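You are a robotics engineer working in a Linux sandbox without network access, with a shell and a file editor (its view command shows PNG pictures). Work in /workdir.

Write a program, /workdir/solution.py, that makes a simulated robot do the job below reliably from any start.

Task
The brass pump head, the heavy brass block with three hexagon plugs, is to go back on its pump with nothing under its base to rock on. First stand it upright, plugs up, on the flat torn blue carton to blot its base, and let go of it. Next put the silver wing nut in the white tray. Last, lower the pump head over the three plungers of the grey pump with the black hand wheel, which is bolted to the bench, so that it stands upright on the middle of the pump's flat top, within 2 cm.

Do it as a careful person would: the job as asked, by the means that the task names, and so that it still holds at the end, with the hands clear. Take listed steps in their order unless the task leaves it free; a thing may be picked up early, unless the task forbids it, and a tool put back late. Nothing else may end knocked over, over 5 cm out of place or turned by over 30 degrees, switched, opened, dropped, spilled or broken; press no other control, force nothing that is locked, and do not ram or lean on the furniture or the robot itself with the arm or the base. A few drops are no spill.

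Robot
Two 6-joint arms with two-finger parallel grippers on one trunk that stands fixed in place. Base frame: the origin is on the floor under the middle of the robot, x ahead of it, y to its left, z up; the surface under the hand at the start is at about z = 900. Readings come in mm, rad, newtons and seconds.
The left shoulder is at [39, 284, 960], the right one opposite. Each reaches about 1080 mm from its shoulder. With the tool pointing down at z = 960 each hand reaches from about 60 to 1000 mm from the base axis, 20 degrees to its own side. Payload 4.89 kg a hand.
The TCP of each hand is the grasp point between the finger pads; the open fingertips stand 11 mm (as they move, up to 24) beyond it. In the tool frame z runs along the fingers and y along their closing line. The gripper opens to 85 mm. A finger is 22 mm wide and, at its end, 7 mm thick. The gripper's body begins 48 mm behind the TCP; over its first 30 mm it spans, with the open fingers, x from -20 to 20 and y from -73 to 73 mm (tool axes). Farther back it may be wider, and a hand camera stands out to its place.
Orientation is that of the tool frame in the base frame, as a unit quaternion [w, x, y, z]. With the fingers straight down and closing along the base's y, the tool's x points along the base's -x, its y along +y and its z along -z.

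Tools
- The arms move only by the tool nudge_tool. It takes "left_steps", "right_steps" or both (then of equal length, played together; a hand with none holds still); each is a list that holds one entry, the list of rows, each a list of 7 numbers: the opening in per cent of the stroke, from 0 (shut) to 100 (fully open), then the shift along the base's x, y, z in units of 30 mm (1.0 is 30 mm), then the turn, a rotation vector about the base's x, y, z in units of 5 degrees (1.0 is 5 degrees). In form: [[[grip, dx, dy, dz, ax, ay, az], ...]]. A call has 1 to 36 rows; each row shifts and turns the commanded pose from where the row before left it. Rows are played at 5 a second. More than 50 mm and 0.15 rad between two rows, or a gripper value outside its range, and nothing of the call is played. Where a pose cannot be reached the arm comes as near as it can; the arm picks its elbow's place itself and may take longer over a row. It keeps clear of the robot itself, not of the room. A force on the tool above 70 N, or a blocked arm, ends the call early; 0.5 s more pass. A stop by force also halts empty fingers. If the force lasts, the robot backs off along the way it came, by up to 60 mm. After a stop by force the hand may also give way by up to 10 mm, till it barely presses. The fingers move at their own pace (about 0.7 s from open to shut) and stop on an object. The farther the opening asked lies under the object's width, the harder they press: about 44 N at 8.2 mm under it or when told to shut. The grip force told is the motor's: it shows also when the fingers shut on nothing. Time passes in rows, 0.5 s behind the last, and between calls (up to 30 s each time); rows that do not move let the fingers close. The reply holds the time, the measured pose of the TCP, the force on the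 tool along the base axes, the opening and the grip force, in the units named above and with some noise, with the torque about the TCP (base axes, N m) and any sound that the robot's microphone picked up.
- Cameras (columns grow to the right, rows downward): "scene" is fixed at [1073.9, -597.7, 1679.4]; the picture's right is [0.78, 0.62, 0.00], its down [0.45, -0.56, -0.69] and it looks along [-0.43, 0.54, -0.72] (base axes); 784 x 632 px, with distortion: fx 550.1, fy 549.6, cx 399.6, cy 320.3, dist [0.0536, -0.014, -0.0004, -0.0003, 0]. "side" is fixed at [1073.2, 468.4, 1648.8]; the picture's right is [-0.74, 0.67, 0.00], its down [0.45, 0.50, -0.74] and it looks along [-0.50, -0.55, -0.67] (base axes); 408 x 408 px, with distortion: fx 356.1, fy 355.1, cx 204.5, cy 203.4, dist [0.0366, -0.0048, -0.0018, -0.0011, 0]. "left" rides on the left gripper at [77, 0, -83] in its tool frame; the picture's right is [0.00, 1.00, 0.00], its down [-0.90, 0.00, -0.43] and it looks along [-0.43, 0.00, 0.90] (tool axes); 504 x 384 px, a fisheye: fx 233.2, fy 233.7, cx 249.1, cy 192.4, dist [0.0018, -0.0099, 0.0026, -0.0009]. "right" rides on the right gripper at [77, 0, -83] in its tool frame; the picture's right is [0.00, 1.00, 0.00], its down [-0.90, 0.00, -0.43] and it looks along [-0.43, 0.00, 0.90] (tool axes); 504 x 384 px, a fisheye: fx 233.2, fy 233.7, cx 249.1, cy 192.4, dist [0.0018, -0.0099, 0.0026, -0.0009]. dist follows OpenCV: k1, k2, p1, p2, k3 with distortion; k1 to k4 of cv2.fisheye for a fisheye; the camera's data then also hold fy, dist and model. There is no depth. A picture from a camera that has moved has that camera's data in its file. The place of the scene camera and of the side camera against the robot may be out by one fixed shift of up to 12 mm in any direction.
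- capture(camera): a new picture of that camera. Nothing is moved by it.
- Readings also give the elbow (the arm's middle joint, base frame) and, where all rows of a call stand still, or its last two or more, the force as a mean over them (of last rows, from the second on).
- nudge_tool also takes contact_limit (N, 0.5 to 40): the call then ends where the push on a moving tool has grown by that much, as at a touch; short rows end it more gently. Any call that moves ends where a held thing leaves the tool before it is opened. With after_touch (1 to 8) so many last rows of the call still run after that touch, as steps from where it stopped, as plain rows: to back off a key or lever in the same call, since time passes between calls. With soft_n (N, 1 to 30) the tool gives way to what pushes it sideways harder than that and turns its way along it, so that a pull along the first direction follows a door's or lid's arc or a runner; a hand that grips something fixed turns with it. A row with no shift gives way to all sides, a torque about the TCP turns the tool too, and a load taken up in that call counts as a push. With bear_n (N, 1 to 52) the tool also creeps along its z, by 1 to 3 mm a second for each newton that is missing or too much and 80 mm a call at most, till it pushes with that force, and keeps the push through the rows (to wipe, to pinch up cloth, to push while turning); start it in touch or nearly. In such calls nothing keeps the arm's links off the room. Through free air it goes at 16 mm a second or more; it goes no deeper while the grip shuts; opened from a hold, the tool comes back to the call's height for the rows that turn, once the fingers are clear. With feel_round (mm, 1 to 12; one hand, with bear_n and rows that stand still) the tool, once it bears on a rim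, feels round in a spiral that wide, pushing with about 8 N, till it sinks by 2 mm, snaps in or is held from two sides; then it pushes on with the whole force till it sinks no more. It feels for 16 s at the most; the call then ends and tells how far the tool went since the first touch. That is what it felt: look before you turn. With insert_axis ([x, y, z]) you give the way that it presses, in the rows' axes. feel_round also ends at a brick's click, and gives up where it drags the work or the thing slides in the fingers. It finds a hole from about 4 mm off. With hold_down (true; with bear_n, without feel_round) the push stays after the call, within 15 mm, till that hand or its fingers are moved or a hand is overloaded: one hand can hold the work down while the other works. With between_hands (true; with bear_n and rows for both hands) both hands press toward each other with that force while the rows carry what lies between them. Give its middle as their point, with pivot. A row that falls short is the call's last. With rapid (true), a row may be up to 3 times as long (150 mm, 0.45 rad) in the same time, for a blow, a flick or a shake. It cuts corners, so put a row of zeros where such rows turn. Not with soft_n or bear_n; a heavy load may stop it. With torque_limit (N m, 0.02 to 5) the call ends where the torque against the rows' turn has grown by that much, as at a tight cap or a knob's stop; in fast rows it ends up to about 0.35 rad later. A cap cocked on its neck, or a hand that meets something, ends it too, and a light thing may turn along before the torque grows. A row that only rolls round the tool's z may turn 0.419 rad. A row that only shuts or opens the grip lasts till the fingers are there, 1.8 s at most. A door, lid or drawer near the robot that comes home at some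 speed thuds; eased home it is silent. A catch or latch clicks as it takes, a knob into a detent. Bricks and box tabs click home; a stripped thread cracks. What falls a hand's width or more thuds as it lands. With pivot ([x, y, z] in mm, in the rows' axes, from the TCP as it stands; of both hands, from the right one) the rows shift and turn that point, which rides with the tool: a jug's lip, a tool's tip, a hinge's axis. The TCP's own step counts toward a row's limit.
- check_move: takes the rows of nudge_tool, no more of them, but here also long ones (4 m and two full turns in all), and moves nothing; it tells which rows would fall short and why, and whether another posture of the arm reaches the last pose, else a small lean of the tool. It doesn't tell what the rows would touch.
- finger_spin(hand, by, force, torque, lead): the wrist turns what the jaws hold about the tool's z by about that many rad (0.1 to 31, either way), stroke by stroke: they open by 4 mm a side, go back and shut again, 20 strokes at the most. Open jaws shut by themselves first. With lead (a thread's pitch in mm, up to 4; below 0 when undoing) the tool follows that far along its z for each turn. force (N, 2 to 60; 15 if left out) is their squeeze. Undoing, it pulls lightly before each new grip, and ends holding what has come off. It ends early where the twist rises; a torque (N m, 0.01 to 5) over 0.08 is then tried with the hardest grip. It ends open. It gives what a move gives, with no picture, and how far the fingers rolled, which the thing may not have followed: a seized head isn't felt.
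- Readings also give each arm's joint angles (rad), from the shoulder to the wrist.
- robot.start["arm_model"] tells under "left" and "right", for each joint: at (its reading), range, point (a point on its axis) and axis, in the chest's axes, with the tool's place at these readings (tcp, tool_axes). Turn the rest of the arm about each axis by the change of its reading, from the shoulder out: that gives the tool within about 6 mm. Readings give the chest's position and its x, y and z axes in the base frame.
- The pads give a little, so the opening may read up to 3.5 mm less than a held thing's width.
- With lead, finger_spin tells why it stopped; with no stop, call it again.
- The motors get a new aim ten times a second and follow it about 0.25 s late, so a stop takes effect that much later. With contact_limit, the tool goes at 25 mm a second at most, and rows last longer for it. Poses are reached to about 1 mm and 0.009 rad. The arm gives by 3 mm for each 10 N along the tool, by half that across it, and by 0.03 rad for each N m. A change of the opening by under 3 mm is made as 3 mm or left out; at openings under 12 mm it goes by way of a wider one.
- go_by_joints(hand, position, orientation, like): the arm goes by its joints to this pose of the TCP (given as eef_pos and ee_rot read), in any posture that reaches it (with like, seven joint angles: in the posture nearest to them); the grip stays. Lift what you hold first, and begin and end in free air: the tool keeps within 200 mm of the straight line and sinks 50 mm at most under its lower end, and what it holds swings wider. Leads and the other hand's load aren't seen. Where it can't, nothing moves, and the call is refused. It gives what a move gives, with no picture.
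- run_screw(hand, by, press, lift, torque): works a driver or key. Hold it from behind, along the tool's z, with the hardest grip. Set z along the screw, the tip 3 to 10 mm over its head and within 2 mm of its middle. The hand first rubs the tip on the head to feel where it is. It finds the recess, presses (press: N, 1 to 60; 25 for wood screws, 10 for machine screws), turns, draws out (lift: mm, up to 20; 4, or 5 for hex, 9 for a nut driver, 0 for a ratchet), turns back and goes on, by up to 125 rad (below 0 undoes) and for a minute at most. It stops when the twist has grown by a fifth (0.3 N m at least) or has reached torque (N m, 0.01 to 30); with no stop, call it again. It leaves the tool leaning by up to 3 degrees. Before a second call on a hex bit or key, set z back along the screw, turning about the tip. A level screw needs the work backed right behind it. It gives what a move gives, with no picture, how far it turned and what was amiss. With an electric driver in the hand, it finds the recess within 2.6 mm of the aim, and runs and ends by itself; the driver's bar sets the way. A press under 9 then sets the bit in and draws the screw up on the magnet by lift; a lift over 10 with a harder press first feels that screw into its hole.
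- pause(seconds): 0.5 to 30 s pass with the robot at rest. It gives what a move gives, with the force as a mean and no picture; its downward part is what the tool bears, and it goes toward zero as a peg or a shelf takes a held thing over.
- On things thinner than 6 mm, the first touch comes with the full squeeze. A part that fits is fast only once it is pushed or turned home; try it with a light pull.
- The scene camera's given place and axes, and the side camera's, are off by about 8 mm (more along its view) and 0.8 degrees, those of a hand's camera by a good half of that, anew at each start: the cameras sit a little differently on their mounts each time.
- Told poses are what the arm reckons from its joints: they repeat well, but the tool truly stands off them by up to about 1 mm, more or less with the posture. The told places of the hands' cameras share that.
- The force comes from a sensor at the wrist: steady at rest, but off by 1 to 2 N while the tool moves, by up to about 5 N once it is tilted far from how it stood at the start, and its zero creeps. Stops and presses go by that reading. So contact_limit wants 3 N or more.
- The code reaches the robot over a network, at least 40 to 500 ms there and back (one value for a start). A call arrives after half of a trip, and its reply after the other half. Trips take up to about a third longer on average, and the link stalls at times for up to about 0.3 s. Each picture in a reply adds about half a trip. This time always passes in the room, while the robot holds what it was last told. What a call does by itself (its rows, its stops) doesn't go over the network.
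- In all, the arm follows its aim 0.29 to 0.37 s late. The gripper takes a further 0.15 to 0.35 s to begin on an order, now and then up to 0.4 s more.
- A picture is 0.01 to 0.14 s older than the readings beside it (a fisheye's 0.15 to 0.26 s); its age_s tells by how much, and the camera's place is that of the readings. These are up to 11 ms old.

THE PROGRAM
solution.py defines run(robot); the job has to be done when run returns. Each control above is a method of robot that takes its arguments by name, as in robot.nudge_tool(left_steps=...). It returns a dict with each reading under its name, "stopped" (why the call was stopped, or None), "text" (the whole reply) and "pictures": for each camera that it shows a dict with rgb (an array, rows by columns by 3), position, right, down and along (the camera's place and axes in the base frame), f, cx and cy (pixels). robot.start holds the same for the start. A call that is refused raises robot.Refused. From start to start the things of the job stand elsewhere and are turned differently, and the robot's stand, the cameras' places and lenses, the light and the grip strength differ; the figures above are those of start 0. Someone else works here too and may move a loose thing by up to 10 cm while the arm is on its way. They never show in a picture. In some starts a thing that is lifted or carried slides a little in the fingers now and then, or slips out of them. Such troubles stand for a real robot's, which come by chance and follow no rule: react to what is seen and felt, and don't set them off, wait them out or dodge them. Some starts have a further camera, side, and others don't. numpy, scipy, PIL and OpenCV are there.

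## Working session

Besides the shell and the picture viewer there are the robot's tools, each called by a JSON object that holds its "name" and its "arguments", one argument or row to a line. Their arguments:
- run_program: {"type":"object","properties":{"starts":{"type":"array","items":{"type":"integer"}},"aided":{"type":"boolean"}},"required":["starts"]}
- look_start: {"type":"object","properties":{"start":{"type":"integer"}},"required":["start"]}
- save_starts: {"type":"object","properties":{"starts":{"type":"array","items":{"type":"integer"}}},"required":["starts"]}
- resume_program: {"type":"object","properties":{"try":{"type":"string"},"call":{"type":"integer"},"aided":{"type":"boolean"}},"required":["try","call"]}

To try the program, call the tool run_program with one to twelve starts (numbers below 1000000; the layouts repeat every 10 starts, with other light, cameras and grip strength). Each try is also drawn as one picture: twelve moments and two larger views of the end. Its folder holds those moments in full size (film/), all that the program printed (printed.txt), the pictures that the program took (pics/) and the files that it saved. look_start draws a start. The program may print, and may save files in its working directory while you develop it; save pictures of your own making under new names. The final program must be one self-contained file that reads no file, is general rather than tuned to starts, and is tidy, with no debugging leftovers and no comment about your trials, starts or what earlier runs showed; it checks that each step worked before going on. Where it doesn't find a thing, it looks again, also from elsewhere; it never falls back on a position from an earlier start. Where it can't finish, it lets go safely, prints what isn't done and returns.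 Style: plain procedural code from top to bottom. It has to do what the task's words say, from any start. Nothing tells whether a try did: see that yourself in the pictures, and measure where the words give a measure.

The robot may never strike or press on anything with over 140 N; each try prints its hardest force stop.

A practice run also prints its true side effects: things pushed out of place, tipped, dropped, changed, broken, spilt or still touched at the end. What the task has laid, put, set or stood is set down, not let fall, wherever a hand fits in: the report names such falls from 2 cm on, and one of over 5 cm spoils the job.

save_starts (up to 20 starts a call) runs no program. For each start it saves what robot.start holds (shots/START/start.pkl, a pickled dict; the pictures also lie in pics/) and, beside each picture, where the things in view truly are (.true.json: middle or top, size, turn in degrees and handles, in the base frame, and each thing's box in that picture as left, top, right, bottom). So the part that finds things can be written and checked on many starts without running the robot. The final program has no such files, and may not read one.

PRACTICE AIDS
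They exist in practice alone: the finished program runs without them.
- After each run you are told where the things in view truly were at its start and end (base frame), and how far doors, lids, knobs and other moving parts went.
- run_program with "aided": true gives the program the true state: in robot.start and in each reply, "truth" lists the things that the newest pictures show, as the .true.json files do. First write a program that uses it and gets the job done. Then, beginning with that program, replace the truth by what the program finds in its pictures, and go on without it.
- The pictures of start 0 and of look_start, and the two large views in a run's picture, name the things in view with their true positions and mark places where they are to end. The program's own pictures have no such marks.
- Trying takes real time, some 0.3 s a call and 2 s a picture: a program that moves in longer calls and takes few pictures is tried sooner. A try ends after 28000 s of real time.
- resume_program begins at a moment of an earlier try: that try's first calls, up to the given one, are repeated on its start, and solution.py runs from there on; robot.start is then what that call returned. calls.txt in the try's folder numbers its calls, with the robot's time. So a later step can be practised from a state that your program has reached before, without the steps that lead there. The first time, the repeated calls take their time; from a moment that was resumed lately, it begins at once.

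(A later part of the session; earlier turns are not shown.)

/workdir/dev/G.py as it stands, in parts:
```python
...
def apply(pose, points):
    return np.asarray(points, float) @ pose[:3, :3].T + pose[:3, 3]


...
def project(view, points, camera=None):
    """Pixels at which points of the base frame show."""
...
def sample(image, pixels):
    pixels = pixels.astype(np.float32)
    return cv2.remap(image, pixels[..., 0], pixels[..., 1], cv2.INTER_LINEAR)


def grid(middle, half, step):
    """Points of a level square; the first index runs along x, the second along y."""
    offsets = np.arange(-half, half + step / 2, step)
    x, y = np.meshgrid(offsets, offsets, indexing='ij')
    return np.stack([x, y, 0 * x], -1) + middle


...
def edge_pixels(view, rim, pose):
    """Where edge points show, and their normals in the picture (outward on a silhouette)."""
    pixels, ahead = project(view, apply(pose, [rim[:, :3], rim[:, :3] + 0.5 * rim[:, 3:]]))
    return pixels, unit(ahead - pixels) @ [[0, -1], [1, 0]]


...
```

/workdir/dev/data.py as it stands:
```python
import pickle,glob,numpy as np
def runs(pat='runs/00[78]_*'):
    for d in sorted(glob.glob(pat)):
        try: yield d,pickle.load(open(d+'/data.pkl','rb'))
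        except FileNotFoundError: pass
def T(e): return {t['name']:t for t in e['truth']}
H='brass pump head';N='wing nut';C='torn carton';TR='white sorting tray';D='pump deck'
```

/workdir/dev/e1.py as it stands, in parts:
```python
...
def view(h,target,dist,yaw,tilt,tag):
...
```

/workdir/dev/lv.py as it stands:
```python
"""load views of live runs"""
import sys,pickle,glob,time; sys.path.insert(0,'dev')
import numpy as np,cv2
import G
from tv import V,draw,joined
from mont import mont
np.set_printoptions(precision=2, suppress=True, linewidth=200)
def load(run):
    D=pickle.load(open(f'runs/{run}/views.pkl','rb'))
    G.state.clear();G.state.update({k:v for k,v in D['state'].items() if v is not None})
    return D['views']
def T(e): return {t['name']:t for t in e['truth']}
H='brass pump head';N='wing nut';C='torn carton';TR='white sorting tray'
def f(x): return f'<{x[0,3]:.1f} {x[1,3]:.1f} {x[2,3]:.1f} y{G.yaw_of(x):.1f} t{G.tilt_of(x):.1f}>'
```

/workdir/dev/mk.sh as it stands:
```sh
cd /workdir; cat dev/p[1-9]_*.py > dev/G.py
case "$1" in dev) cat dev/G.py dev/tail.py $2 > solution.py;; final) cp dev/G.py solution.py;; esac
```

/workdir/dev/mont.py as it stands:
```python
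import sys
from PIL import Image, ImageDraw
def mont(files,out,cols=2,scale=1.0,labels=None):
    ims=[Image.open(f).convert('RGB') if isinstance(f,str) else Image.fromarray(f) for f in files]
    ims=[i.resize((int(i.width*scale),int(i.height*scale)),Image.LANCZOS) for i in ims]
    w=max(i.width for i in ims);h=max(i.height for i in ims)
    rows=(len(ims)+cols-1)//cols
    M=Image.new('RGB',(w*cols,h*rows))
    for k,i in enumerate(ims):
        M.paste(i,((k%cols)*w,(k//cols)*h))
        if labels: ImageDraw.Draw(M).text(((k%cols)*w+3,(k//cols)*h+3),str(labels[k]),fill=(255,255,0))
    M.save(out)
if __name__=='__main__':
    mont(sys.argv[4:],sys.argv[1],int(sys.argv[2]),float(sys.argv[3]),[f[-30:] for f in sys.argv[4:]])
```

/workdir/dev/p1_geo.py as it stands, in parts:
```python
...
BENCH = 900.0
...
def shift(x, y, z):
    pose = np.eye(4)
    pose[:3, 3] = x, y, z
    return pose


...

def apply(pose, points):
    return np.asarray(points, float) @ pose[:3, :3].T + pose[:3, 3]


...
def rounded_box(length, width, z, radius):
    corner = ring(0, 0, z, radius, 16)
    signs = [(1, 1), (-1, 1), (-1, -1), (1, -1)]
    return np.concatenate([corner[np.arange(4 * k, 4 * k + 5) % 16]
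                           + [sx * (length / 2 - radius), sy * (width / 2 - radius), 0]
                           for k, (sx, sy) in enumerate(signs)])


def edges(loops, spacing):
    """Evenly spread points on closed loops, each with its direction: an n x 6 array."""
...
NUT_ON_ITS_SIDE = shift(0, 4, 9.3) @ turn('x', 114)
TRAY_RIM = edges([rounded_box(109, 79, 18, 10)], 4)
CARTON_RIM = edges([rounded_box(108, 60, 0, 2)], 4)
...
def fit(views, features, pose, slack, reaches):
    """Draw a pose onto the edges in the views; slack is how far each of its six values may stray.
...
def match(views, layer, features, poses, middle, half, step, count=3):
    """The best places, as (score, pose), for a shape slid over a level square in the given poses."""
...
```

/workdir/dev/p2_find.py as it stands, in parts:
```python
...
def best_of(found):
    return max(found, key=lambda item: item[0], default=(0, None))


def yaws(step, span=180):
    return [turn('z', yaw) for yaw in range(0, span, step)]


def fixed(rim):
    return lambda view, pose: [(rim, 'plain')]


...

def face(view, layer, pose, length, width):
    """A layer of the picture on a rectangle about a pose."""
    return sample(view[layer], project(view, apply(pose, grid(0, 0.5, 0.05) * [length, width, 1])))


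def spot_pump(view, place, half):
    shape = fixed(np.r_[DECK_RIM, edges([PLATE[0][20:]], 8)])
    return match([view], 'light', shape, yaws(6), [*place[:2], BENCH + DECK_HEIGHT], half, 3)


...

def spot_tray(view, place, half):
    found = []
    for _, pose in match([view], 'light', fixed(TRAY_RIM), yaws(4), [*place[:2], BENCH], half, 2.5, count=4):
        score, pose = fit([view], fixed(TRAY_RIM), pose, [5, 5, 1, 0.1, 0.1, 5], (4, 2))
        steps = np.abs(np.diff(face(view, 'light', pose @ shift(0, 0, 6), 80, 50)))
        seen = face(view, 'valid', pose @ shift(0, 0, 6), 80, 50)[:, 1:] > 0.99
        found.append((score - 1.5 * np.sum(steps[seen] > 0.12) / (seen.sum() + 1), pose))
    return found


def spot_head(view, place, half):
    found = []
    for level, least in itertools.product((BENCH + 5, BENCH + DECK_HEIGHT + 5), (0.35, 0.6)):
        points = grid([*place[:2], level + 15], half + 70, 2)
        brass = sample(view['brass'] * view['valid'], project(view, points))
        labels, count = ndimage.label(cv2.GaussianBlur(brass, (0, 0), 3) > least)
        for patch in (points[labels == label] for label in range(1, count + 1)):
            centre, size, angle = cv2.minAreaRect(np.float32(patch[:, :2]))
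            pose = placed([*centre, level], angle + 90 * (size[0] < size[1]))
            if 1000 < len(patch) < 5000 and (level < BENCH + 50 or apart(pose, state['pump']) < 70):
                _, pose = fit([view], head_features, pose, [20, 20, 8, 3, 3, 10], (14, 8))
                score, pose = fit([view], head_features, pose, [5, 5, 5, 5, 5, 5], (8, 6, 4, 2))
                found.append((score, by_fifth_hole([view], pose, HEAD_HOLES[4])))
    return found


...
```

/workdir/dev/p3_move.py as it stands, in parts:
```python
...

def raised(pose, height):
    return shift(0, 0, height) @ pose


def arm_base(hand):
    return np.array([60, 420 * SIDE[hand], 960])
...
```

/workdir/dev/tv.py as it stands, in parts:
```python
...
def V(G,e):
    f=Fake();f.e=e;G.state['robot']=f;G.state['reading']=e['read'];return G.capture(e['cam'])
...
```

View /tmp/v.png

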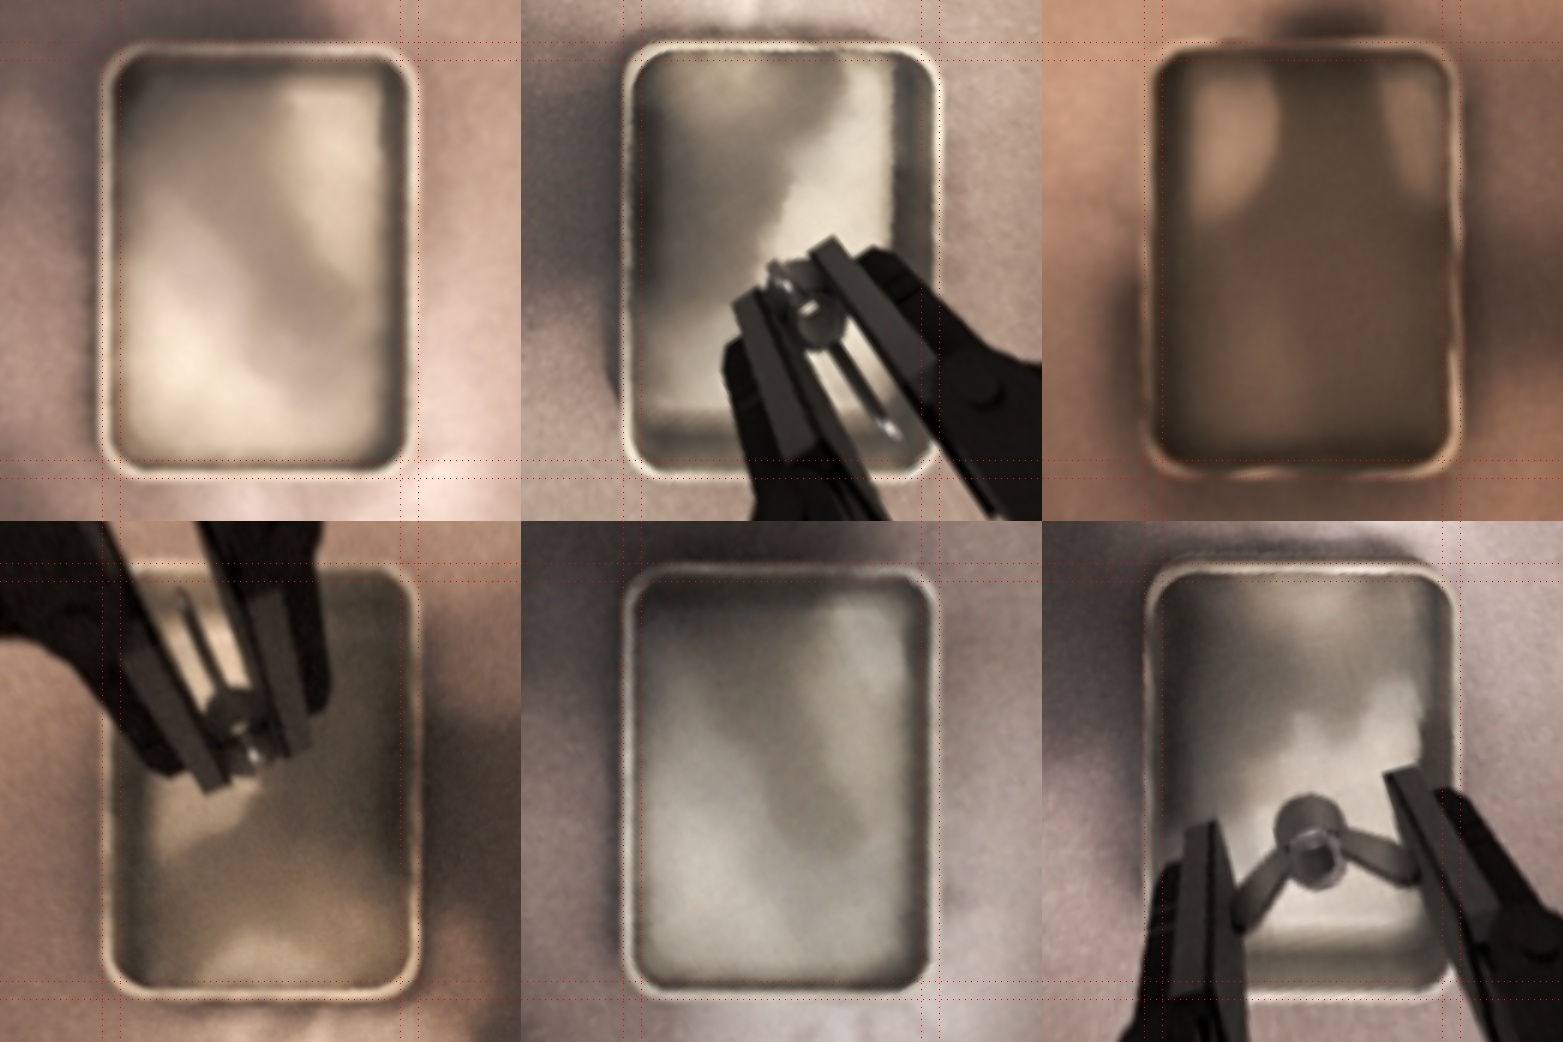

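```bash
cd /workdir && python - <<'E'
p='dev/p1_geo.py';s=open(p).read()
s=s.replace("TRAY_RIM = edges([rounded_box(109, 79, 18, 10)], 4)","TRAY_RIM = edges([rounded_box(105, 75, 18, 9)], 4)")
open(p,'w').write(s)
p='dev/p2_find.py';s=open(p).read()
s=s.replace("""def fixed(rim):
    return lambda view, pose: [(rim, 'plain')]""","""def fixed(rim, kind='plain'):
    return lambda view, pose: [(rim, kind)]""")
s=s.replace("score, pose = fit([view], fixed(TRAY_RIM), pose, [5, 5, 1, 0.1, 0.1, 5], (4, 2))","score, pose = fit([view], fixed(TRAY_RIM, 'hole'), pose, [5, 5, 1, 0.1, 0.1, 5], (5, 3, 2))")
open(p,'w').write(s)
E
sh dev/mk.sh dev; cat > dev/u2.py <<'E'
from lv import *
import os
for d in sorted(glob.glob('runs/01[12]_*')):
    L=load(d[5:]);tr=None;out=[]
    for n,e in enumerate(L):
        tr=T(e).get(TR,tr)
        c=np.array(tr['centre']);near=np.linalg.norm(np.array(e['pic']['position'])-c)<260
        if n<4 or (near and n%2):
            v=V(G,e)
            F=G.spot_tray(v,G.AREA,G.AREA_HALF) if n<4 else G.spot_tray(v,c,130)
            def br(p):
                i=G.face(v,'light',p@G.shift(0,0,5),90,62);o=G.face(v,'light',p,170,140);o=np.r_[o[0],o[-1],o[:,0],o[:,-1]]
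                return np.percentile(i,80)-np.percentile(o,70)
            ok=[(s,p) for s,p in F if np.linalg.norm(p[:2,3]-c[:2])<(40 if n<4 else 8)];bad=[(s,p) for s,p in F if np.linalg.norm(p[:2,3]-c[:2])>60]
            s,p=G.best_of(ok);sb,pb=G.best_of(bad)
            out.append(f"{n}:{s:.2f}"+(f"(z{p[2,3]-900:.0f} b{br(p):.2f})" if p is not None else '')+f"/{sb:.2f}"+(f"(x{pb[0,3]:.0f} b{br(pb):.2f})" if sb>.5 else ''))
    print(d[5:],' '.join(out))
E
python dev/u2.py
```

```text
011_start0 0:0.53(z-1 b0.30)/0.43 1:0.69(z-2 b0.34)/0.50(x847 b-0.74) 2:0.00/0.49 3:0.44(z-0 b0.35)/0.40 13:0.00/0.06 15:0.83(z-1 b0.14)/0.30 31:0.81(z-0 b0.16)/0.36 33:0.81(z-1 b0.13)/0.39 35:0.77(z-1 b0.14)/0.31
012_start1 0:0.67(z-0 b0.04)/0.37 1:0.85(z-3 b-0.02)/0.39 2:0.84(z-2 b0.10)/0.18 3:0.74(z-1 b0.09)/0.60(x886 b-0.22) 17:0.00/0.24 19:0.00/0.32 21:0.88(z-1 b-0.02)/0.29 29:0.58(z-0 b-0.00)/0.13 31:0.63(z0 b-0.05)/0.01 33:0.80(z-1 b0.34)/0.31 35:0.71(z-1 b0.16)/0.24 39:0.00/0.14
012_start2 0:0.49(z-1 b0.31)/0.40 1:0.47(z-0 b0.31)/0.45 2:0.00/0.46 3:0.00/0.59(x924 b-0.17) 13:0.00/0.17 15:0.84(z-1 b0.15)/0.00 21:0.91(z-2 b0.13)/0.25 29:0.59(z0 b0.04)/0.44 31:0.61(z0 b0.08)/0.41 33:0.61(z0 b0.08)/0.39 35:0.60(z0 b0.07)/0.41 37:0.83(z-2 b0.10)/0.31 39:0.83(z-2 b0.19)/0.28 45:0.82(z-2 b0.13)/0.27 47:0.82(z-2 b0.07)/0.33 49:0.80(z-0 b0.15)/0.36
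012_start3 0:0.55(z-1 b0.22)/0.60(x932 b0.01) 1:0.91(z-2 b0.16)/0.42 2:0.85(z-0 b0.24)/0.37 3:0.00/0.58(x893 b-0.64) 17:0.00/0.18 31:0.83(z-2 b0.04)/0.41 33:0.78(z-2 b0.04)/0.36
012_start6 0:0.00/0.45 1:0.88(z-2 b0.10)/0.45 2:0.76(z-1 b0.11)/0.19 3:0.67(z-1 b0.02)/0.75(x888 b-0.61) 21:0.84(z-1 b-0.35)/0.24 29:0.51(z-0 b-0.08)/0.31 31:0.49(z-0 b-0.07)/0.33 33:0.45(z-0 b-0.05)/0.35 35:0.47(z0 b-0.03)/0.31 37:0.77(z-1 b-0.43)/0.23 39:0.61(z-1 b-0.03)/0.29
012_start7 0:0.47(z-0 b0.33)/0.44 1:0.50(z-1 b0.32)/0.43 2:0.57(z-1 b0.36)/0.46 3:0.00/0.40 21:0.91(z-2 b0.16)/0.35 29:0.58(z-1 b0.04)/0.42 31:0.64(z-0 b0.04)/0.41 33:0.62(z-1 b0.04)/0.42 35:0.62(z-0 b0.06)/0.41 37:0.82(z-1 b0.13)/0.33 39:0.85(z-2 b0.22)/0.39
```

```bash
cd /workdir && python - <<'E'
p='dev/p1_geo.py';s=open(p).read()
s=s.replace("TRAY_RIM = edges([rounded_box(105, 75, 18, 9)], 4)","TRAY_RIM = edges([rounded_box(109, 79, 18, 10)], 4)\nTRAY_MOUTH = edges([rounded_box(105, 75, 18, 9)], 4)")
open(p,'w').write(s)
p='dev/p2_find.py';s=open(p).read()
a=s.index("def spot_tray");b=s.index("def spot_head")
s=s[:a]+'''def spot_tray(view, place, half):
    """From afar the tray shows its outer rim, from close by its mouth; its floor is plain and light."""
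    found = []
    for rim, kind in ((TRAY_RIM, 'plain'), (TRAY_MOUTH, 'hole')):
        for _, pose in match([view], 'light', fixed(rim), yaws(4), [*place[:2], BENCH], half, 2.5, count=4):
            score, pose = fit([view], fixed(rim, kind), pose, [5, 5, 1, 0.1, 0.1, 5], (4, 2))
            floor, seen = (face(view, layer, pose @ shift(0, 0, 6), 80, 50) for layer in ('light', 'valid'))
            busy = np.mean((np.abs(np.diff(floor)) > 0.12) & (seen[:, 1:] > 0.99))
            around = face(view, 'light', pose, 170, 140)
            dark = np.percentile([around[[0, -1]], around.T[[0, -1]]], 70) - np.percentile(floor, 80)
            found.append((score - 1.5 * busy - 0.3 * max(dark, 0), pose))
    return found


'''+s[b:]
open(p,'w').write(s)
E
sh dev/mk.sh dev; python dev/u2.py
```

```text
011_start0 0:0.60(z0 b0.29)/0.60(x984 b-0.45) 1:0.85(z-1 b0.34)/0.27 2:0.86(z-0 b0.37)/0.57(x993 b-0.36) 3:0.82(z0 b0.34)/0.67(x973 b0.28) 13:0.00/0.27 15:0.86(z-3 b0.14)/0.43 31:0.81(z-0 b0.16)/0.56(x316 b0.02) 33:0.81(z-1 b0.13)/0.55(x315 b0.51) 35:0.77(z-1 b0.14)/0.72(x317 b0.34)
012_start1 0:0.86(z-1 b0.05)/0.61(x875 b0.08) 1:0.87(z-1 b-0.03)/0.53(x1007 b-0.54) 2:0.87(z1 b0.10)/0.14 3:0.88(z-0 b0.09)/0.75(x884 b-0.24) 17:0.00/0.29 19:0.00/0.33 21:0.88(z-1 b-0.02)/0.29 29:0.63(z-0 b-0.00)/0.22 31:0.65(z0 b-0.05)/0.17 33:0.81(z-3 b0.35)/0.24 35:0.70(z-1 b0.16)/0.26 39:0.00/0.15
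012_start2 0:0.91(z-3 b0.31)/0.40 1:0.89(z-3 b0.31)/0.59(x1053 b-0.57) 2:0.35(z1 b0.35)/0.27 3:0.00/0.77(x915 b-0.17) 13:0.00/0.19 15:0.84(z-1 b0.15)/0.35 21:0.91(z-2 b0.13)/0.28 29:0.65(z0 b0.04)/0.34 31:0.62(z0 b0.08)/0.40 33:0.67(z0 b0.08)/0.32 35:0.65(z0 b0.07)/0.39 37:0.83(z-2 b0.10)/0.32 39:0.83(z-2 b0.19)/0.24 45:0.82(z-2 b0.13)/0.27 47:0.82(z-2 b0.06)/0.36 49:0.80(z-0 b0.15)/0.44
012_start3 0:0.77(z-1 b0.22)/0.53(x926 b-0.05) 1:0.91(z-2 b0.16)/0.43 2:0.89(z-1 b0.23)/0.64(x905 b-0.30) 3:0.90(z0 b0.31)/0.62(x927 b0.17) 17:0.00/0.16 31:0.84(z-2 b0.04)/0.22 33:0.78(z-2 b0.04)/0.41
012_start6 0:0.82(z0 b0.13)/0.65(x924 b-0.05) 1:0.88(z-2 b0.10)/0.32 2:0.90(z-0 b0.11)/0.20 3:0.89(z-2 b0.02)/0.64(x935 b-0.38) 21:0.73(z-1 b-0.35)/0.16 29:0.51(z-0 b-0.08)/0.26 31:0.51(z-0 b-0.08)/0.20 33:0.48(z-0 b-0.05)/0.21 35:0.50(z-2 b-0.08)/0.28 37:0.63(z-1 b-0.43)/0.15 39:0.57(z-1 b-0.03)/0.25
012_start7 0:0.90(z-3 b0.33)/0.46 1:0.89(z-2 b0.32)/0.37 2:0.81(z1 b0.35)/0.30 3:0.77(z-0 b0.36)/0.73(x883 b0.50) 21:0.91(z-2 b0.16)/0.43 29:0.60(z-1 b0.04)/0.40 31:0.66(z-0 b0.03)/0.41 33:0.62(z-1 b0.04)/0.42 35:0.62(z-0 b0.05)/0.40 37:0.82(z-2 b0.13)/0.41 39:0.85(z-2 b0.22)/0.37
```

```bash
cd /workdir && cat > dev/u3.py <<'E'
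from lv import *
ims=[]
for run,n in (('011_start0',35),('011_start0',31),('012_start6',29),('012_start6',39)):
    L=load(run);v=V(G,L[n]);c=np.array(T(L[0])[TR]['centre'])
    F=sorted(G.spot_tray(v,c,130),key=lambda i:-i[0])
    im=v['rgb'].copy()
    for (s,p),col in zip(F[:4],((255,0,0),(0,255,0),(0,0,255),(255,255,0))):
        print(run,n,round(s,2),f(p))
        for a in G.edge_pixels(v,G.TRAY_MOUTH,p)[0]: cv2.circle(im,tuple(np.int32(a+.5)),1,col,-1)
    ims.append(im)
mont(ims,'/tmp/v.png',2,1.2)
E
python dev/u3.py
```

```text
011_start0 35 0.77 <425.4 -48.0 898.9 y11.1 t0.0>
011_start0 35 0.74 <424.1 -46.8 896.3 y11.2 t0.0>
011_start0 35 0.72 <317.0 -146.7 899.7 y89.6 t0.0>
011_start0 35 0.6 <316.5 -124.9 899.9 y90.8 t0.0>
011_start0 31 0.81 <425.3 -48.1 899.8 y11.2 t0.0>
011_start0 31 0.79 <424.3 -49.1 896.9 y9.5 t0.0>
011_start0 31 0.56 <315.6 -171.0 902.5 y90.3 t0.0>
011_start0 31 0.5 <315.4 -131.5 902.5 y90.3 t0.0>
012_start6 29 0.51 <540.1 -280.9 899.6 y99.7 t0.0>
012_start6 29 0.42 <540.6 -283.8 900.0 y103.6 t0.0>
012_start6 29 0.31 <535.5 -254.8 899.6 y99.9 t0.0>
012_start6 29 0.26 <533.9 -244.8 899.3 y98.2 t0.0>
012_start6 39 0.57 <541.5 -285.3 899.1 y99.7 t0.0>
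012_start6 39 0.53 <540.9 -287.1 896.9 y99.8 t0.0>
012_start6 39 0.25 <427.7 -388.8 901.4 y96.3 t0.0>
012_start6 39 0.19 <424.2 -336.4 900.1 y93.3 t0.0>
```

View /tmp/v.png

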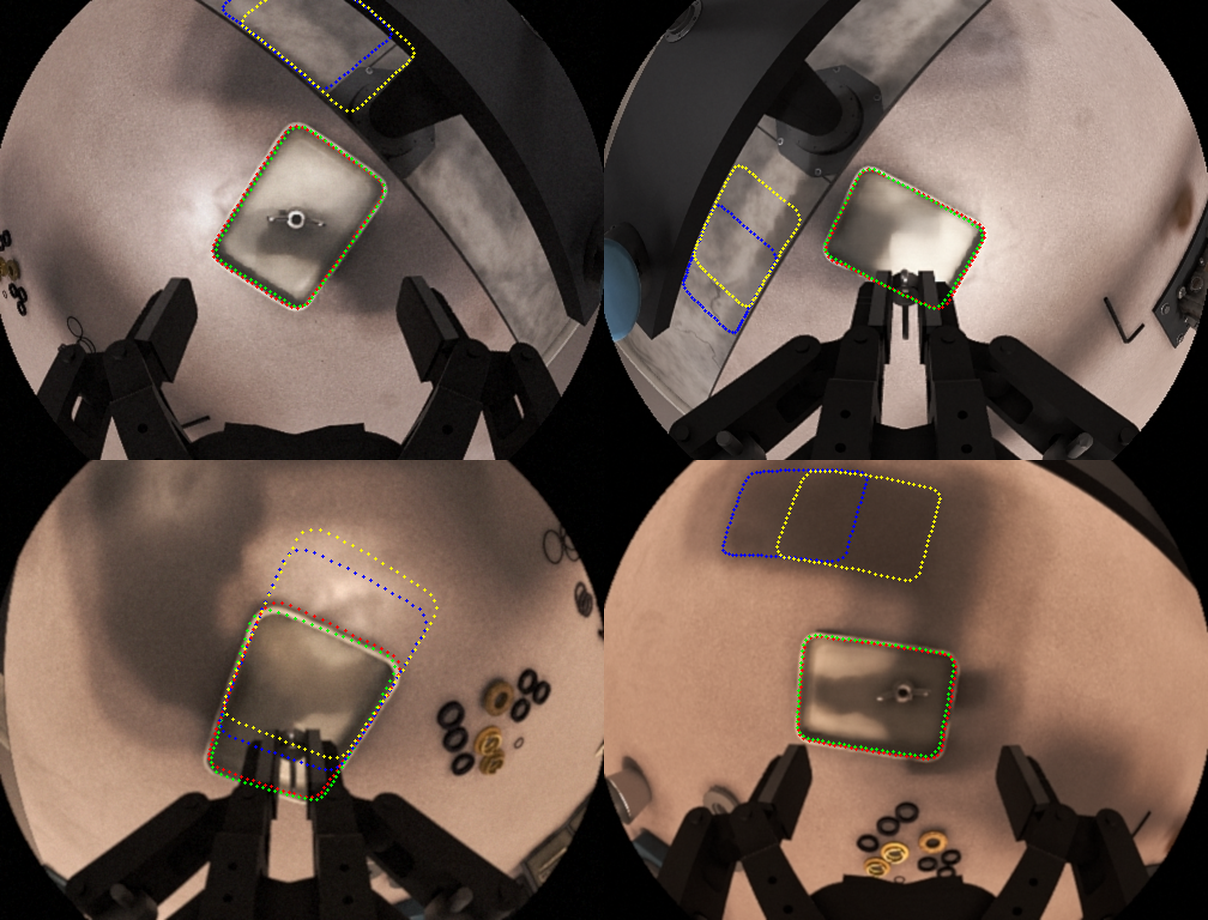

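```bash
cd /workdir && python - <<'E'
p='dev/p2_find.py';s=open(p).read()
a=s.index("def face(");b=s.index("def spot_pump")
s=s[:a]+'''def face(view, layer, pose, length, width, count=20):
    """A layer of the picture on a rectangle about a pose."""
    return sample(view[layer], project(view, apply(pose, grid(0, 0.5, 1 / count) * [length, width, 1])))


def fine_detail(flat, size):
    return cv2.GaussianBlur(flat, (0, 0), size) - cv2.GaussianBlur(flat, (0, 0), 3 * size)


'''+s[b:]
a=s.index("def spot_tray");b=s.index("def spot_head")
s=s[:a]+'''def spot_tray(view, place, half):
    """From afar the tray shows its outer rim, from close by its mouth; it is plain, light and on the bench."""
    found, border = [], np.pad(np.zeros((19, 19), bool), 1, constant_values=True)
    for rim, kind in ((TRAY_RIM, 'plain'), (TRAY_MOUTH, 'hole')):
        for _, pose in match([view], 'light', fixed(rim), yaws(4), [*place[:2], BENCH], half, 2.5, count=4):
            score, pose = fit([view], fixed(rim, kind), pose, [5, 5, 1, 0.1, 0.1, 5], (4, 2))
            floor, seen = (face(view, layer, pose @ shift(0, 0, 6), 80, 50) for layer in ('light', 'valid'))
            busy = np.mean((np.abs(np.diff(floor)) > 0.15) & (seen[:, 1:] > 0.99))
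            around, seen = (face(view, layer, pose @ shift(0, 0, 18), 135, 105)[border] for layer in ('light', 'valid'))
            around -= np.percentile(floor, 80)
            black, dark = np.mean((around < -1.3) & (seen > 0.99)), max(np.percentile(around, 70), 0)
            found.append((score - 1.5 * busy - black - 0.3 * dark, pose))
    return found


'''+s[b:]
open(p,'w').write(s)
E
sh dev/mk.sh dev; python dev/u2.py; cat > dev/u4.py <<'E'
from lv import *
for d in sorted(glob.glob('runs/01[12]_*')):
    L=load(d[5:]);tr=None;out=[];nut=None
    for n,e in enumerate(L):
        tr=T(e).get(TR,tr);nut=T(e).get(N,nut)
        c=np.array(tr['centre']);near=np.linalg.norm(np.array(e['pic']['position'])-c)<260
        if near and e['read'][e['cam']+'_width']>80:
            v=V(G,e);s,p=G.best_of(G.spot_tray(v,c,30))
            if s<.4: continue
            inn=np.linalg.norm(np.array(nut['centre'])-c)<60
            r=[]
            for sz in (.7,1.2):
                fl=G.face(v,'light',p@G.shift(0,0,7),84,54,80);ok=G.face(v,'valid',p@G.shift(0,0,7),84,54,80)>.99
                en=cv2.GaussianBlur(G.fine_detail(fl,sz)**2*ok,(0,0),5)**.5
                r.append(f'{en.max():.3f}')
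            out.append(f"{n}{'IN' if inn else '--'}:{'/'.join(r)}")
    print(d[5:],' '.join(out))
E
python dev/u4.py
```

```text
011_start0 0:0.61(z0 b0.29)/0.65(x984 b-0.45) 1:0.85(z-1 b0.34)/0.32 2:0.86(z-0 b0.37)/0.66(x993 b-0.36) 3:0.82(z0 b0.34)/0.67(x973 b0.28) 13:0.00/0.27 15:0.68(z-3 b0.14)/0.24 31:0.68(z-3 b0.16)/0.26 33:0.78(z-1 b0.13)/0.36 35:0.71(z-1 b0.14)/0.60(x317 b0.34)
012_start1 0:0.87(z-1 b0.05)/0.64(x875 b0.08) 1:0.88(z-1 b-0.03)/0.75(x1007 b-0.54) 2:0.87(z1 b0.10)/0.16 3:0.88(z-0 b0.09)/0.85(x884 b-0.24) 17:0.00/0.33 19:0.00/0.33 21:0.89(z-1 b-0.02)/0.30 29:0.68(z-0 b-0.00)/0.22 31:0.70(z0 b-0.05)/0.17 33:0.84(z-3 b0.35)/0.28 35:0.76(z-1 b0.16)/0.25 39:0.00/0.13
012_start2 0:0.91(z-3 b0.31)/0.48 1:0.89(z-3 b0.31)/0.75(x1053 b-0.57) 2:0.14(z1 b0.35)/0.34 3:0.00/0.84(x915 b-0.17) 13:0.00/0.19 15:0.81(z-3 b0.15)/0.34 21:0.91(z-2 b0.13)/0.22 29:0.69(z0 b0.04)/0.31 31:0.67(z0 b0.08)/0.40 33:0.70(z0 b0.08)/0.27 35:0.70(z0 b0.07)/0.39 37:0.88(z-2 b0.10)/0.32 39:0.86(z-2 b0.19)/0.19 45:0.83(z-2 b0.13)/0.22 47:0.85(z-2 b0.06)/0.30 49:0.83(z-0 b0.15)/0.41
012_start3 0:0.79(z-1 b0.22)/0.58(x926 b-0.05) 1:0.91(z-2 b0.16)/0.48 2:0.89(z-1 b0.23)/0.73(x905 b-0.30) 3:0.90(z0 b0.31)/0.47 17:0.00/0.26 31:0.85(z-2 b0.04)/0.25 33:0.83(z-2 b0.04)/0.41
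012_start6 0:0.82(z0 b0.13)/0.71(x924 b-0.05) 1:0.88(z-2 b0.10)/0.45 2:0.90(z-0 b0.11)/0.19 3:0.89(z-2 b0.02)/0.70(x935 b-0.38) 21:0.77(z-1 b-0.35)/0.18 29:0.51(z-0 b-0.08)/0.26 31:0.52(z-0 b-0.08)/0.23 33:0.51(z-0 b-0.05)/0.21 35:0.51(z-2 b-0.08)/0.29 37:0.69(z-1 b-0.43)/0.17 39:0.68(z-1 b-0.03)/0.25
012_start7 0:0.90(z-3 b0.33)/0.51(x877 b0.04) 1:0.89(z-2 b0.32)/0.45 2:0.81(z1 b0.35)/0.40 3:0.83(z-0 b0.36)/0.56(x883 b0.50) 21:0.91(z-2 b0.16)/0.36 29:0.67(z-1 b0.04)/0.24 31:0.72(z-0 b0.03)/0.20 33:0.69(z-1 b0.04)/0.20 35:0.69(z-0 b0.05)/0.21 37:0.84(z-2 b0.13)/0.31 39:0.86(z-2 b0.22)/0.15
011_start0 22--:0.022/0.040 33IN:0.203/0.287 34IN:0.178/0.226 35IN:0.221/0.254 36IN:0.148/0.170
012_start1 21--:0.023/0.046 32IN:0.141/0.187 33IN:0.112/0.128 34IN:0.180/0.264 35IN:0.159/0.183
012_start2 21--:0.014/0.031 37IN:0.034/0.048 38IN:0.164/0.262 39IN:0.064/0.090 40IN:0.066/0.096 45IN:0.100/0.164 46IN:0.055/0.091 47IN:0.062/0.119 48IN:0.187/0.291 49IN:0.066/0.103 50IN:0.060/0.101
012_start3 22--:0.020/0.037 31IN:0.206/0.298 32IN:0.194/0.217 33IN:0.201/0.292 34IN:0.160/0.178
012_start6 21--:0.021/0.040 37IN:0.156/0.217 38IN:0.179/0.218 39IN:0.169/0.232 40IN:0.166/0.191
012_start7 21--:0.021/0.041 37IN:0.138/0.163 38IN:0.079/0.096 39IN:0.137/0.153 40IN:0.150/0.185
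```

```bash
cd /workdir && cat > dev/u5.py <<'E'
from lv import *
ims=[]
for d in sorted(glob.glob('runs/01[12]_*')):
    L=load(d[5:]);t=T(L[0]);deck=np.array(t['pump deck'].get('top',t['pump deck'].get('centre')));tr=None
    for e in L[:4]: tr=T(e).get(TR,tr)
    row=[]
    for c,ns in (((deck[0]+190,deck[1]+30),(0,1,2,3,4,5)),(tr['centre'][:2],(0,1,2,3))):
      for n in ns:
        v=V(G,L[n]);row.append(G.sample(v['rgb'],G.project(v,G.grid([*c,910],75,1))))
    ims.append(np.hstack(row))
cv2.imwrite('/tmp/v.png',np.vstack(ims)[...,::-1])
E
python dev/u5.py
```

```text
(no output)
```

View /tmp/v.png

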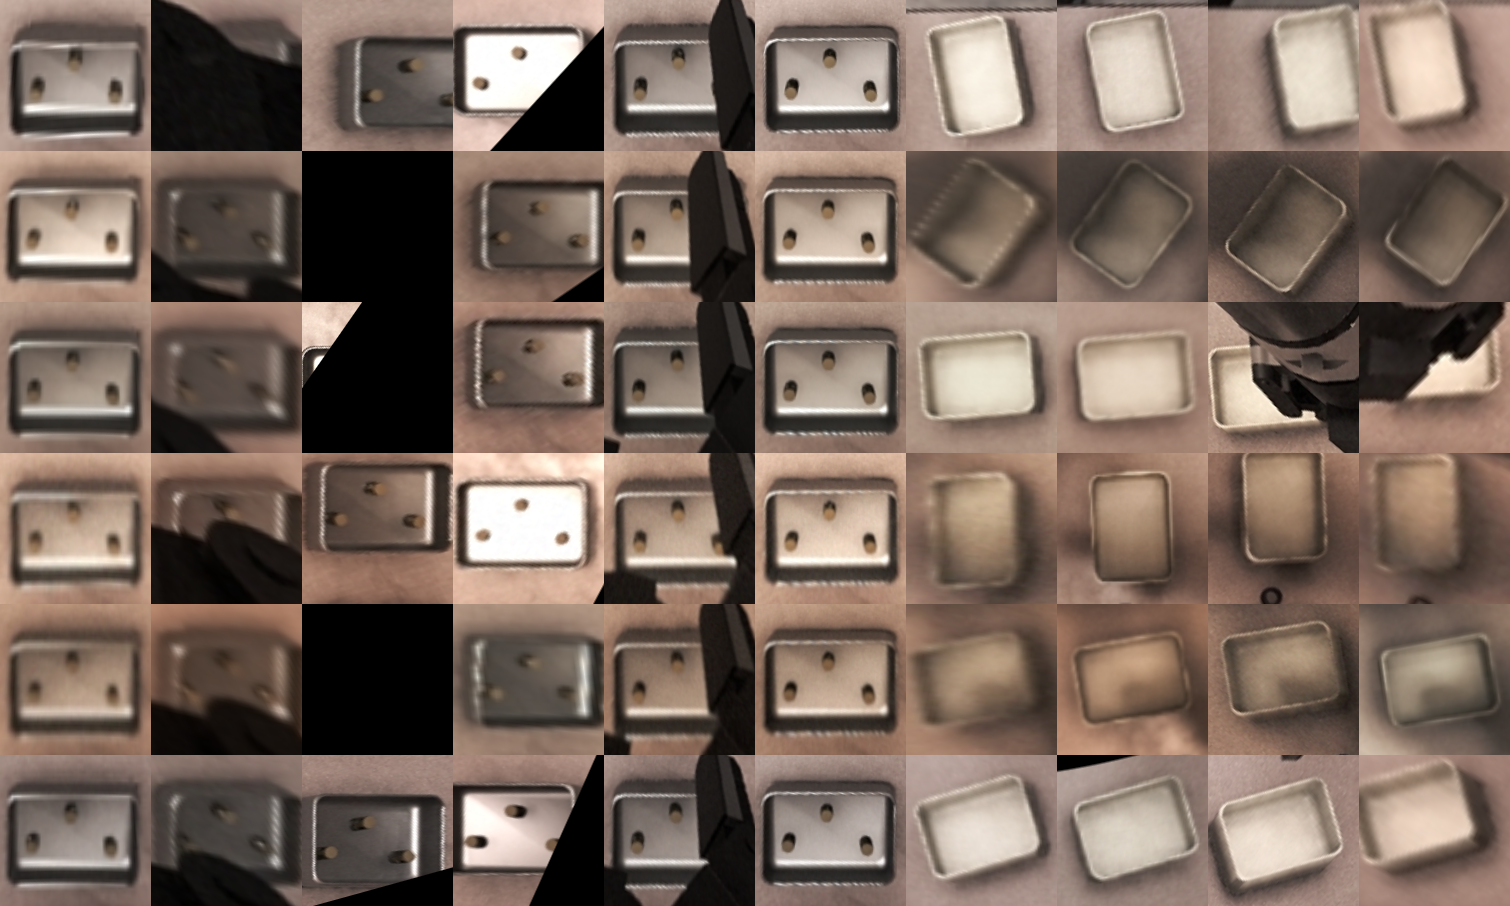

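```bash
cd /workdir && python - <<'E'
p='dev/p2_find.py';s=open(p).read()
a=s.index("def spot_tray");b=s.index("def spot_head")
s=s[:a]+'''def spot_tray(view, place, half):
    """From afar a tray shows its outer rim, from close by its mouth; it has bench all around it."""
    found, border = [], np.pad(np.zeros((19, 19), bool), 1, constant_values=True)
    for rim, kind in ((TRAY_RIM, 'plain'), (TRAY_MOUTH, 'hole')):
        for _, pose in match([view], 'light', fixed(rim), yaws(4), [*place[:2], BENCH], half, 2.5, count=4):
            score, pose = fit([view], fixed(rim, kind), pose, [5, 5, 1, 0.1, 0.1, 5], (4, 2))
            light, seen = (face(view, layer, raised(pose, 18), 135, 105)[border] for layer in ('light', 'valid'))
            black = (light < np.percentile(light, 70) - 1.3) & (seen > 0.99)
            found.append((score - np.mean(black) - 0.3 * np.mean(seen < 0.99), pose))
    return found


def contents(view, tray):
    """How strongly small things show on a tray's floor."""
    light, seen = (face(view, layer, raised(tray, 7), 84, 54, 80) for layer in ('light', 'valid'))
    seen = ndimage.minimum_filter(seen, 9) > 0.99
    return np.sqrt(cv2.GaussianBlur(fine_detail(light, 0.8) ** 2 * seen, (0, 0), 5).max())


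def spot_empty_tray(view, place, half):
    return [(score - 6 * max(contents(view, pose) - 0.03, 0), pose) for score, pose in spot_tray(view, place, half)]


'''+s[b:]
open(p,'w').write(s)
p='dev/p3_move.py';s=open(p).read()
s=s.replace('''def raised(pose, height):
    return shift(0, 0, height) @ pose


''','')
open(p,'w').write(s)
p='dev/p1_geo.py';s=open(p).read()
s=s.replace('''def apply(pose, points):''','''def raised(pose, height):
    return shift(0, 0, height) @ pose


def apply(pose, points):''')
open(p,'w').write(s)
E
sh dev/mk.sh dev; sed -i 's/G.spot_tray(v,G.AREA,G.AREA_HALF)/G.spot_empty_tray(v,G.AREA,G.AREA_HALF)/; s/return np.percentile(i,80)-np.percentile(o,70)/return G.contents(v,p)*10/' dev/u2.py; python dev/u2.py
```

```text
011_start0 0:0.70(z0 b0.50)/0.75(x984 b0.44) 1:0.85(z-1 b0.13)/0.39 2:0.85(z-0 b0.31)/0.39 3:0.82(z0 b0.29)/0.53(x894 b0.04) 13:0.00/0.16 15:0.70(z-1 b0.26)/0.44 31:0.67(z-0 b1.41)/0.30 33:0.90(z-1 b2.28)/0.46 35:0.83(z-1 b2.40)/0.59(x317 b0.23)
012_start1 0:0.75(z-1 b0.22)/0.69(x1044 b0.32) 1:0.88(z-1 b0.14)/0.60(x1007 b0.41) 2:0.87(z1 b0.19)/-0.16 3:0.88(z-0 b0.21)/0.69(x884 b0.57) 17:0.00/0.21 19:0.00/0.12 21:0.91(z-1 b0.28)/0.32 29:0.71(z-0 b1.07)/0.17 31:0.73(z0 b0.86)/0.08 33:0.90(z-1 b1.19)/0.29 35:0.90(z-1 b1.73)/0.25 39:0.00/0.09
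012_start2 0:0.91(z-3 b0.09)/0.32 1:0.89(z-3 b0.09)/0.75(x1053 b0.24) 2:-0.49(z1 b2.23)/0.05 3:0.00/0.73(x915 b0.57) 13:0.00/0.05 15:0.77(z-1 b0.32)/0.35 21:0.91(z-2 b0.17)/0.29 29:0.79(z0 b2.44)/0.32 31:0.74(z0 b2.48)/0.33 33:0.78(z0 b2.54)/0.24 35:0.79(z0 b2.60)/0.32 37:0.91(z-2 b0.38)/0.30 39:0.91(z-2 b0.71)/0.24 45:0.91(z-2 b1.16)/0.28 47:0.91(z-2 b0.74)/0.32 49:0.89(z-0 b0.74)/0.44
012_start3 0:0.80(z-1 b0.24)/0.42 1:0.91(z-2 b0.13)/0.61(x770 b0.55) 2:0.89(z-1 b0.14)/0.60(x905 b0.77) 3:0.90(z0 b0.13)/0.62(x901 b0.35) 17:0.00/0.30 31:0.91(z-2 b2.35)/0.39 33:0.88(z-2 b2.28)/0.41
012_start6 0:0.82(z0 b0.28)/0.55(x924 b0.66) 1:0.88(z-2 b0.12)/0.59(x770 b0.44) 2:0.90(z-0 b0.15)/-0.08 3:0.89(z-2 b0.17)/0.73(x935 b0.40) 21:0.91(z-1 b0.25)/0.30 29:0.59(z-0 b1.52)/0.32 31:0.60(z-0 b1.52)/0.31 33:0.56(z-0 b1.42)/0.32 35:0.58(z-2 b1.47)/0.34 37:0.87(z-1 b1.76)/0.28 39:0.89(z-1 b1.90)/0.31
012_start7 0:0.90(z-3 b0.09)/0.50(x951 b0.53) 1:0.89(z-2 b0.08)/0.54(x711 b0.66) 2:0.81(z1 b0.17)/0.21 3:0.73(z-0 b0.60)/0.26 21:0.91(z-2 b0.25)/0.46 29:0.77(z-1 b1.33)/0.30 31:0.82(z-0 b1.29)/0.30 33:0.76(z-1 b1.36)/0.31 35:0.79(z-0 b1.48)/0.30 37:0.91(z-2 b1.49)/0.34 39:0.91(z-2 b1.46)/0.14
```

```bash
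cd /workdir && cat > dev/u6.py <<'E'
from lv import *
import data
def meas(v,p):
    l,s=(G.face(v,k,G.raised(p,7),84,54,80) for k in('light','valid'));s=G.ndimage.minimum_filter(s,9)>.99
    r=[]
    for sz in (1.5,2.5):
        d=G.fine_detail(l,sz);r.append(np.sqrt(cv2.GaussianBlur(d**2*s,(0,0),5).max()))
    l=G.face(v,'light',G.raised(p,7),88,58,44)
    bh=cv2.morphologyEx(cv2.GaussianBlur(l,(0,0),.8),cv2.MORPH_BLACKHAT,np.ones((9,13),np.uint8));r.append(bh.max())
    return r
A=[];B=[]
def one(v,c):
    for s,p in G.spot_tray(v,G.AREA,G.AREA_HALF):
        if s>.6:
            (A if np.linalg.norm(p[:2,3]-c[:2])<50 else B).append([s,*meas(v,p),p[0,3]])
for d in sorted(glob.glob('runs/01[12]_*')):
    L=load(d[5:]);tr=None
    for e in L[:4]: tr=T(e).get(TR,tr)
    for e in L[:4]: one(V(G,e),np.array(tr['centre']))
A=np.array(A);B=np.array(B)
np.set_printoptions(precision=3)
print(len(A),len(B))
for q in (0,10,25,50,75,90,100): print(q,np.percentile(A,q,axis=0),np.percentile(B,q,axis=0))
E
python dev/u6.py
```

```text
32 71
0 [  0.645   0.018   0.032   0.13  352.049] [  0.6     0.035   0.059   0.237 663.368]
10 [  0.711   0.022   0.038   0.156 373.557] [  0.626   0.093   0.131   0.372 710.781]
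25 [  0.806   0.029   0.046   0.196 423.835] [  0.643   0.117   0.163   0.453 767.533]
50 [  0.847   0.032   0.06    0.225 469.613] [  0.675   0.134   0.204   0.627 874.918]
75 [  0.889   0.043   0.066   0.325 535.446] [  0.74    0.168   0.255   0.734 919.389]
90 [  0.899   0.053   0.076   0.548 542.137] [  0.798   0.246   0.368   1.042 993.373]
100 [  0.909   0.465   0.664   1.573 543.03 ] [   0.889    0.397    0.57     5.165 1076.318]
```

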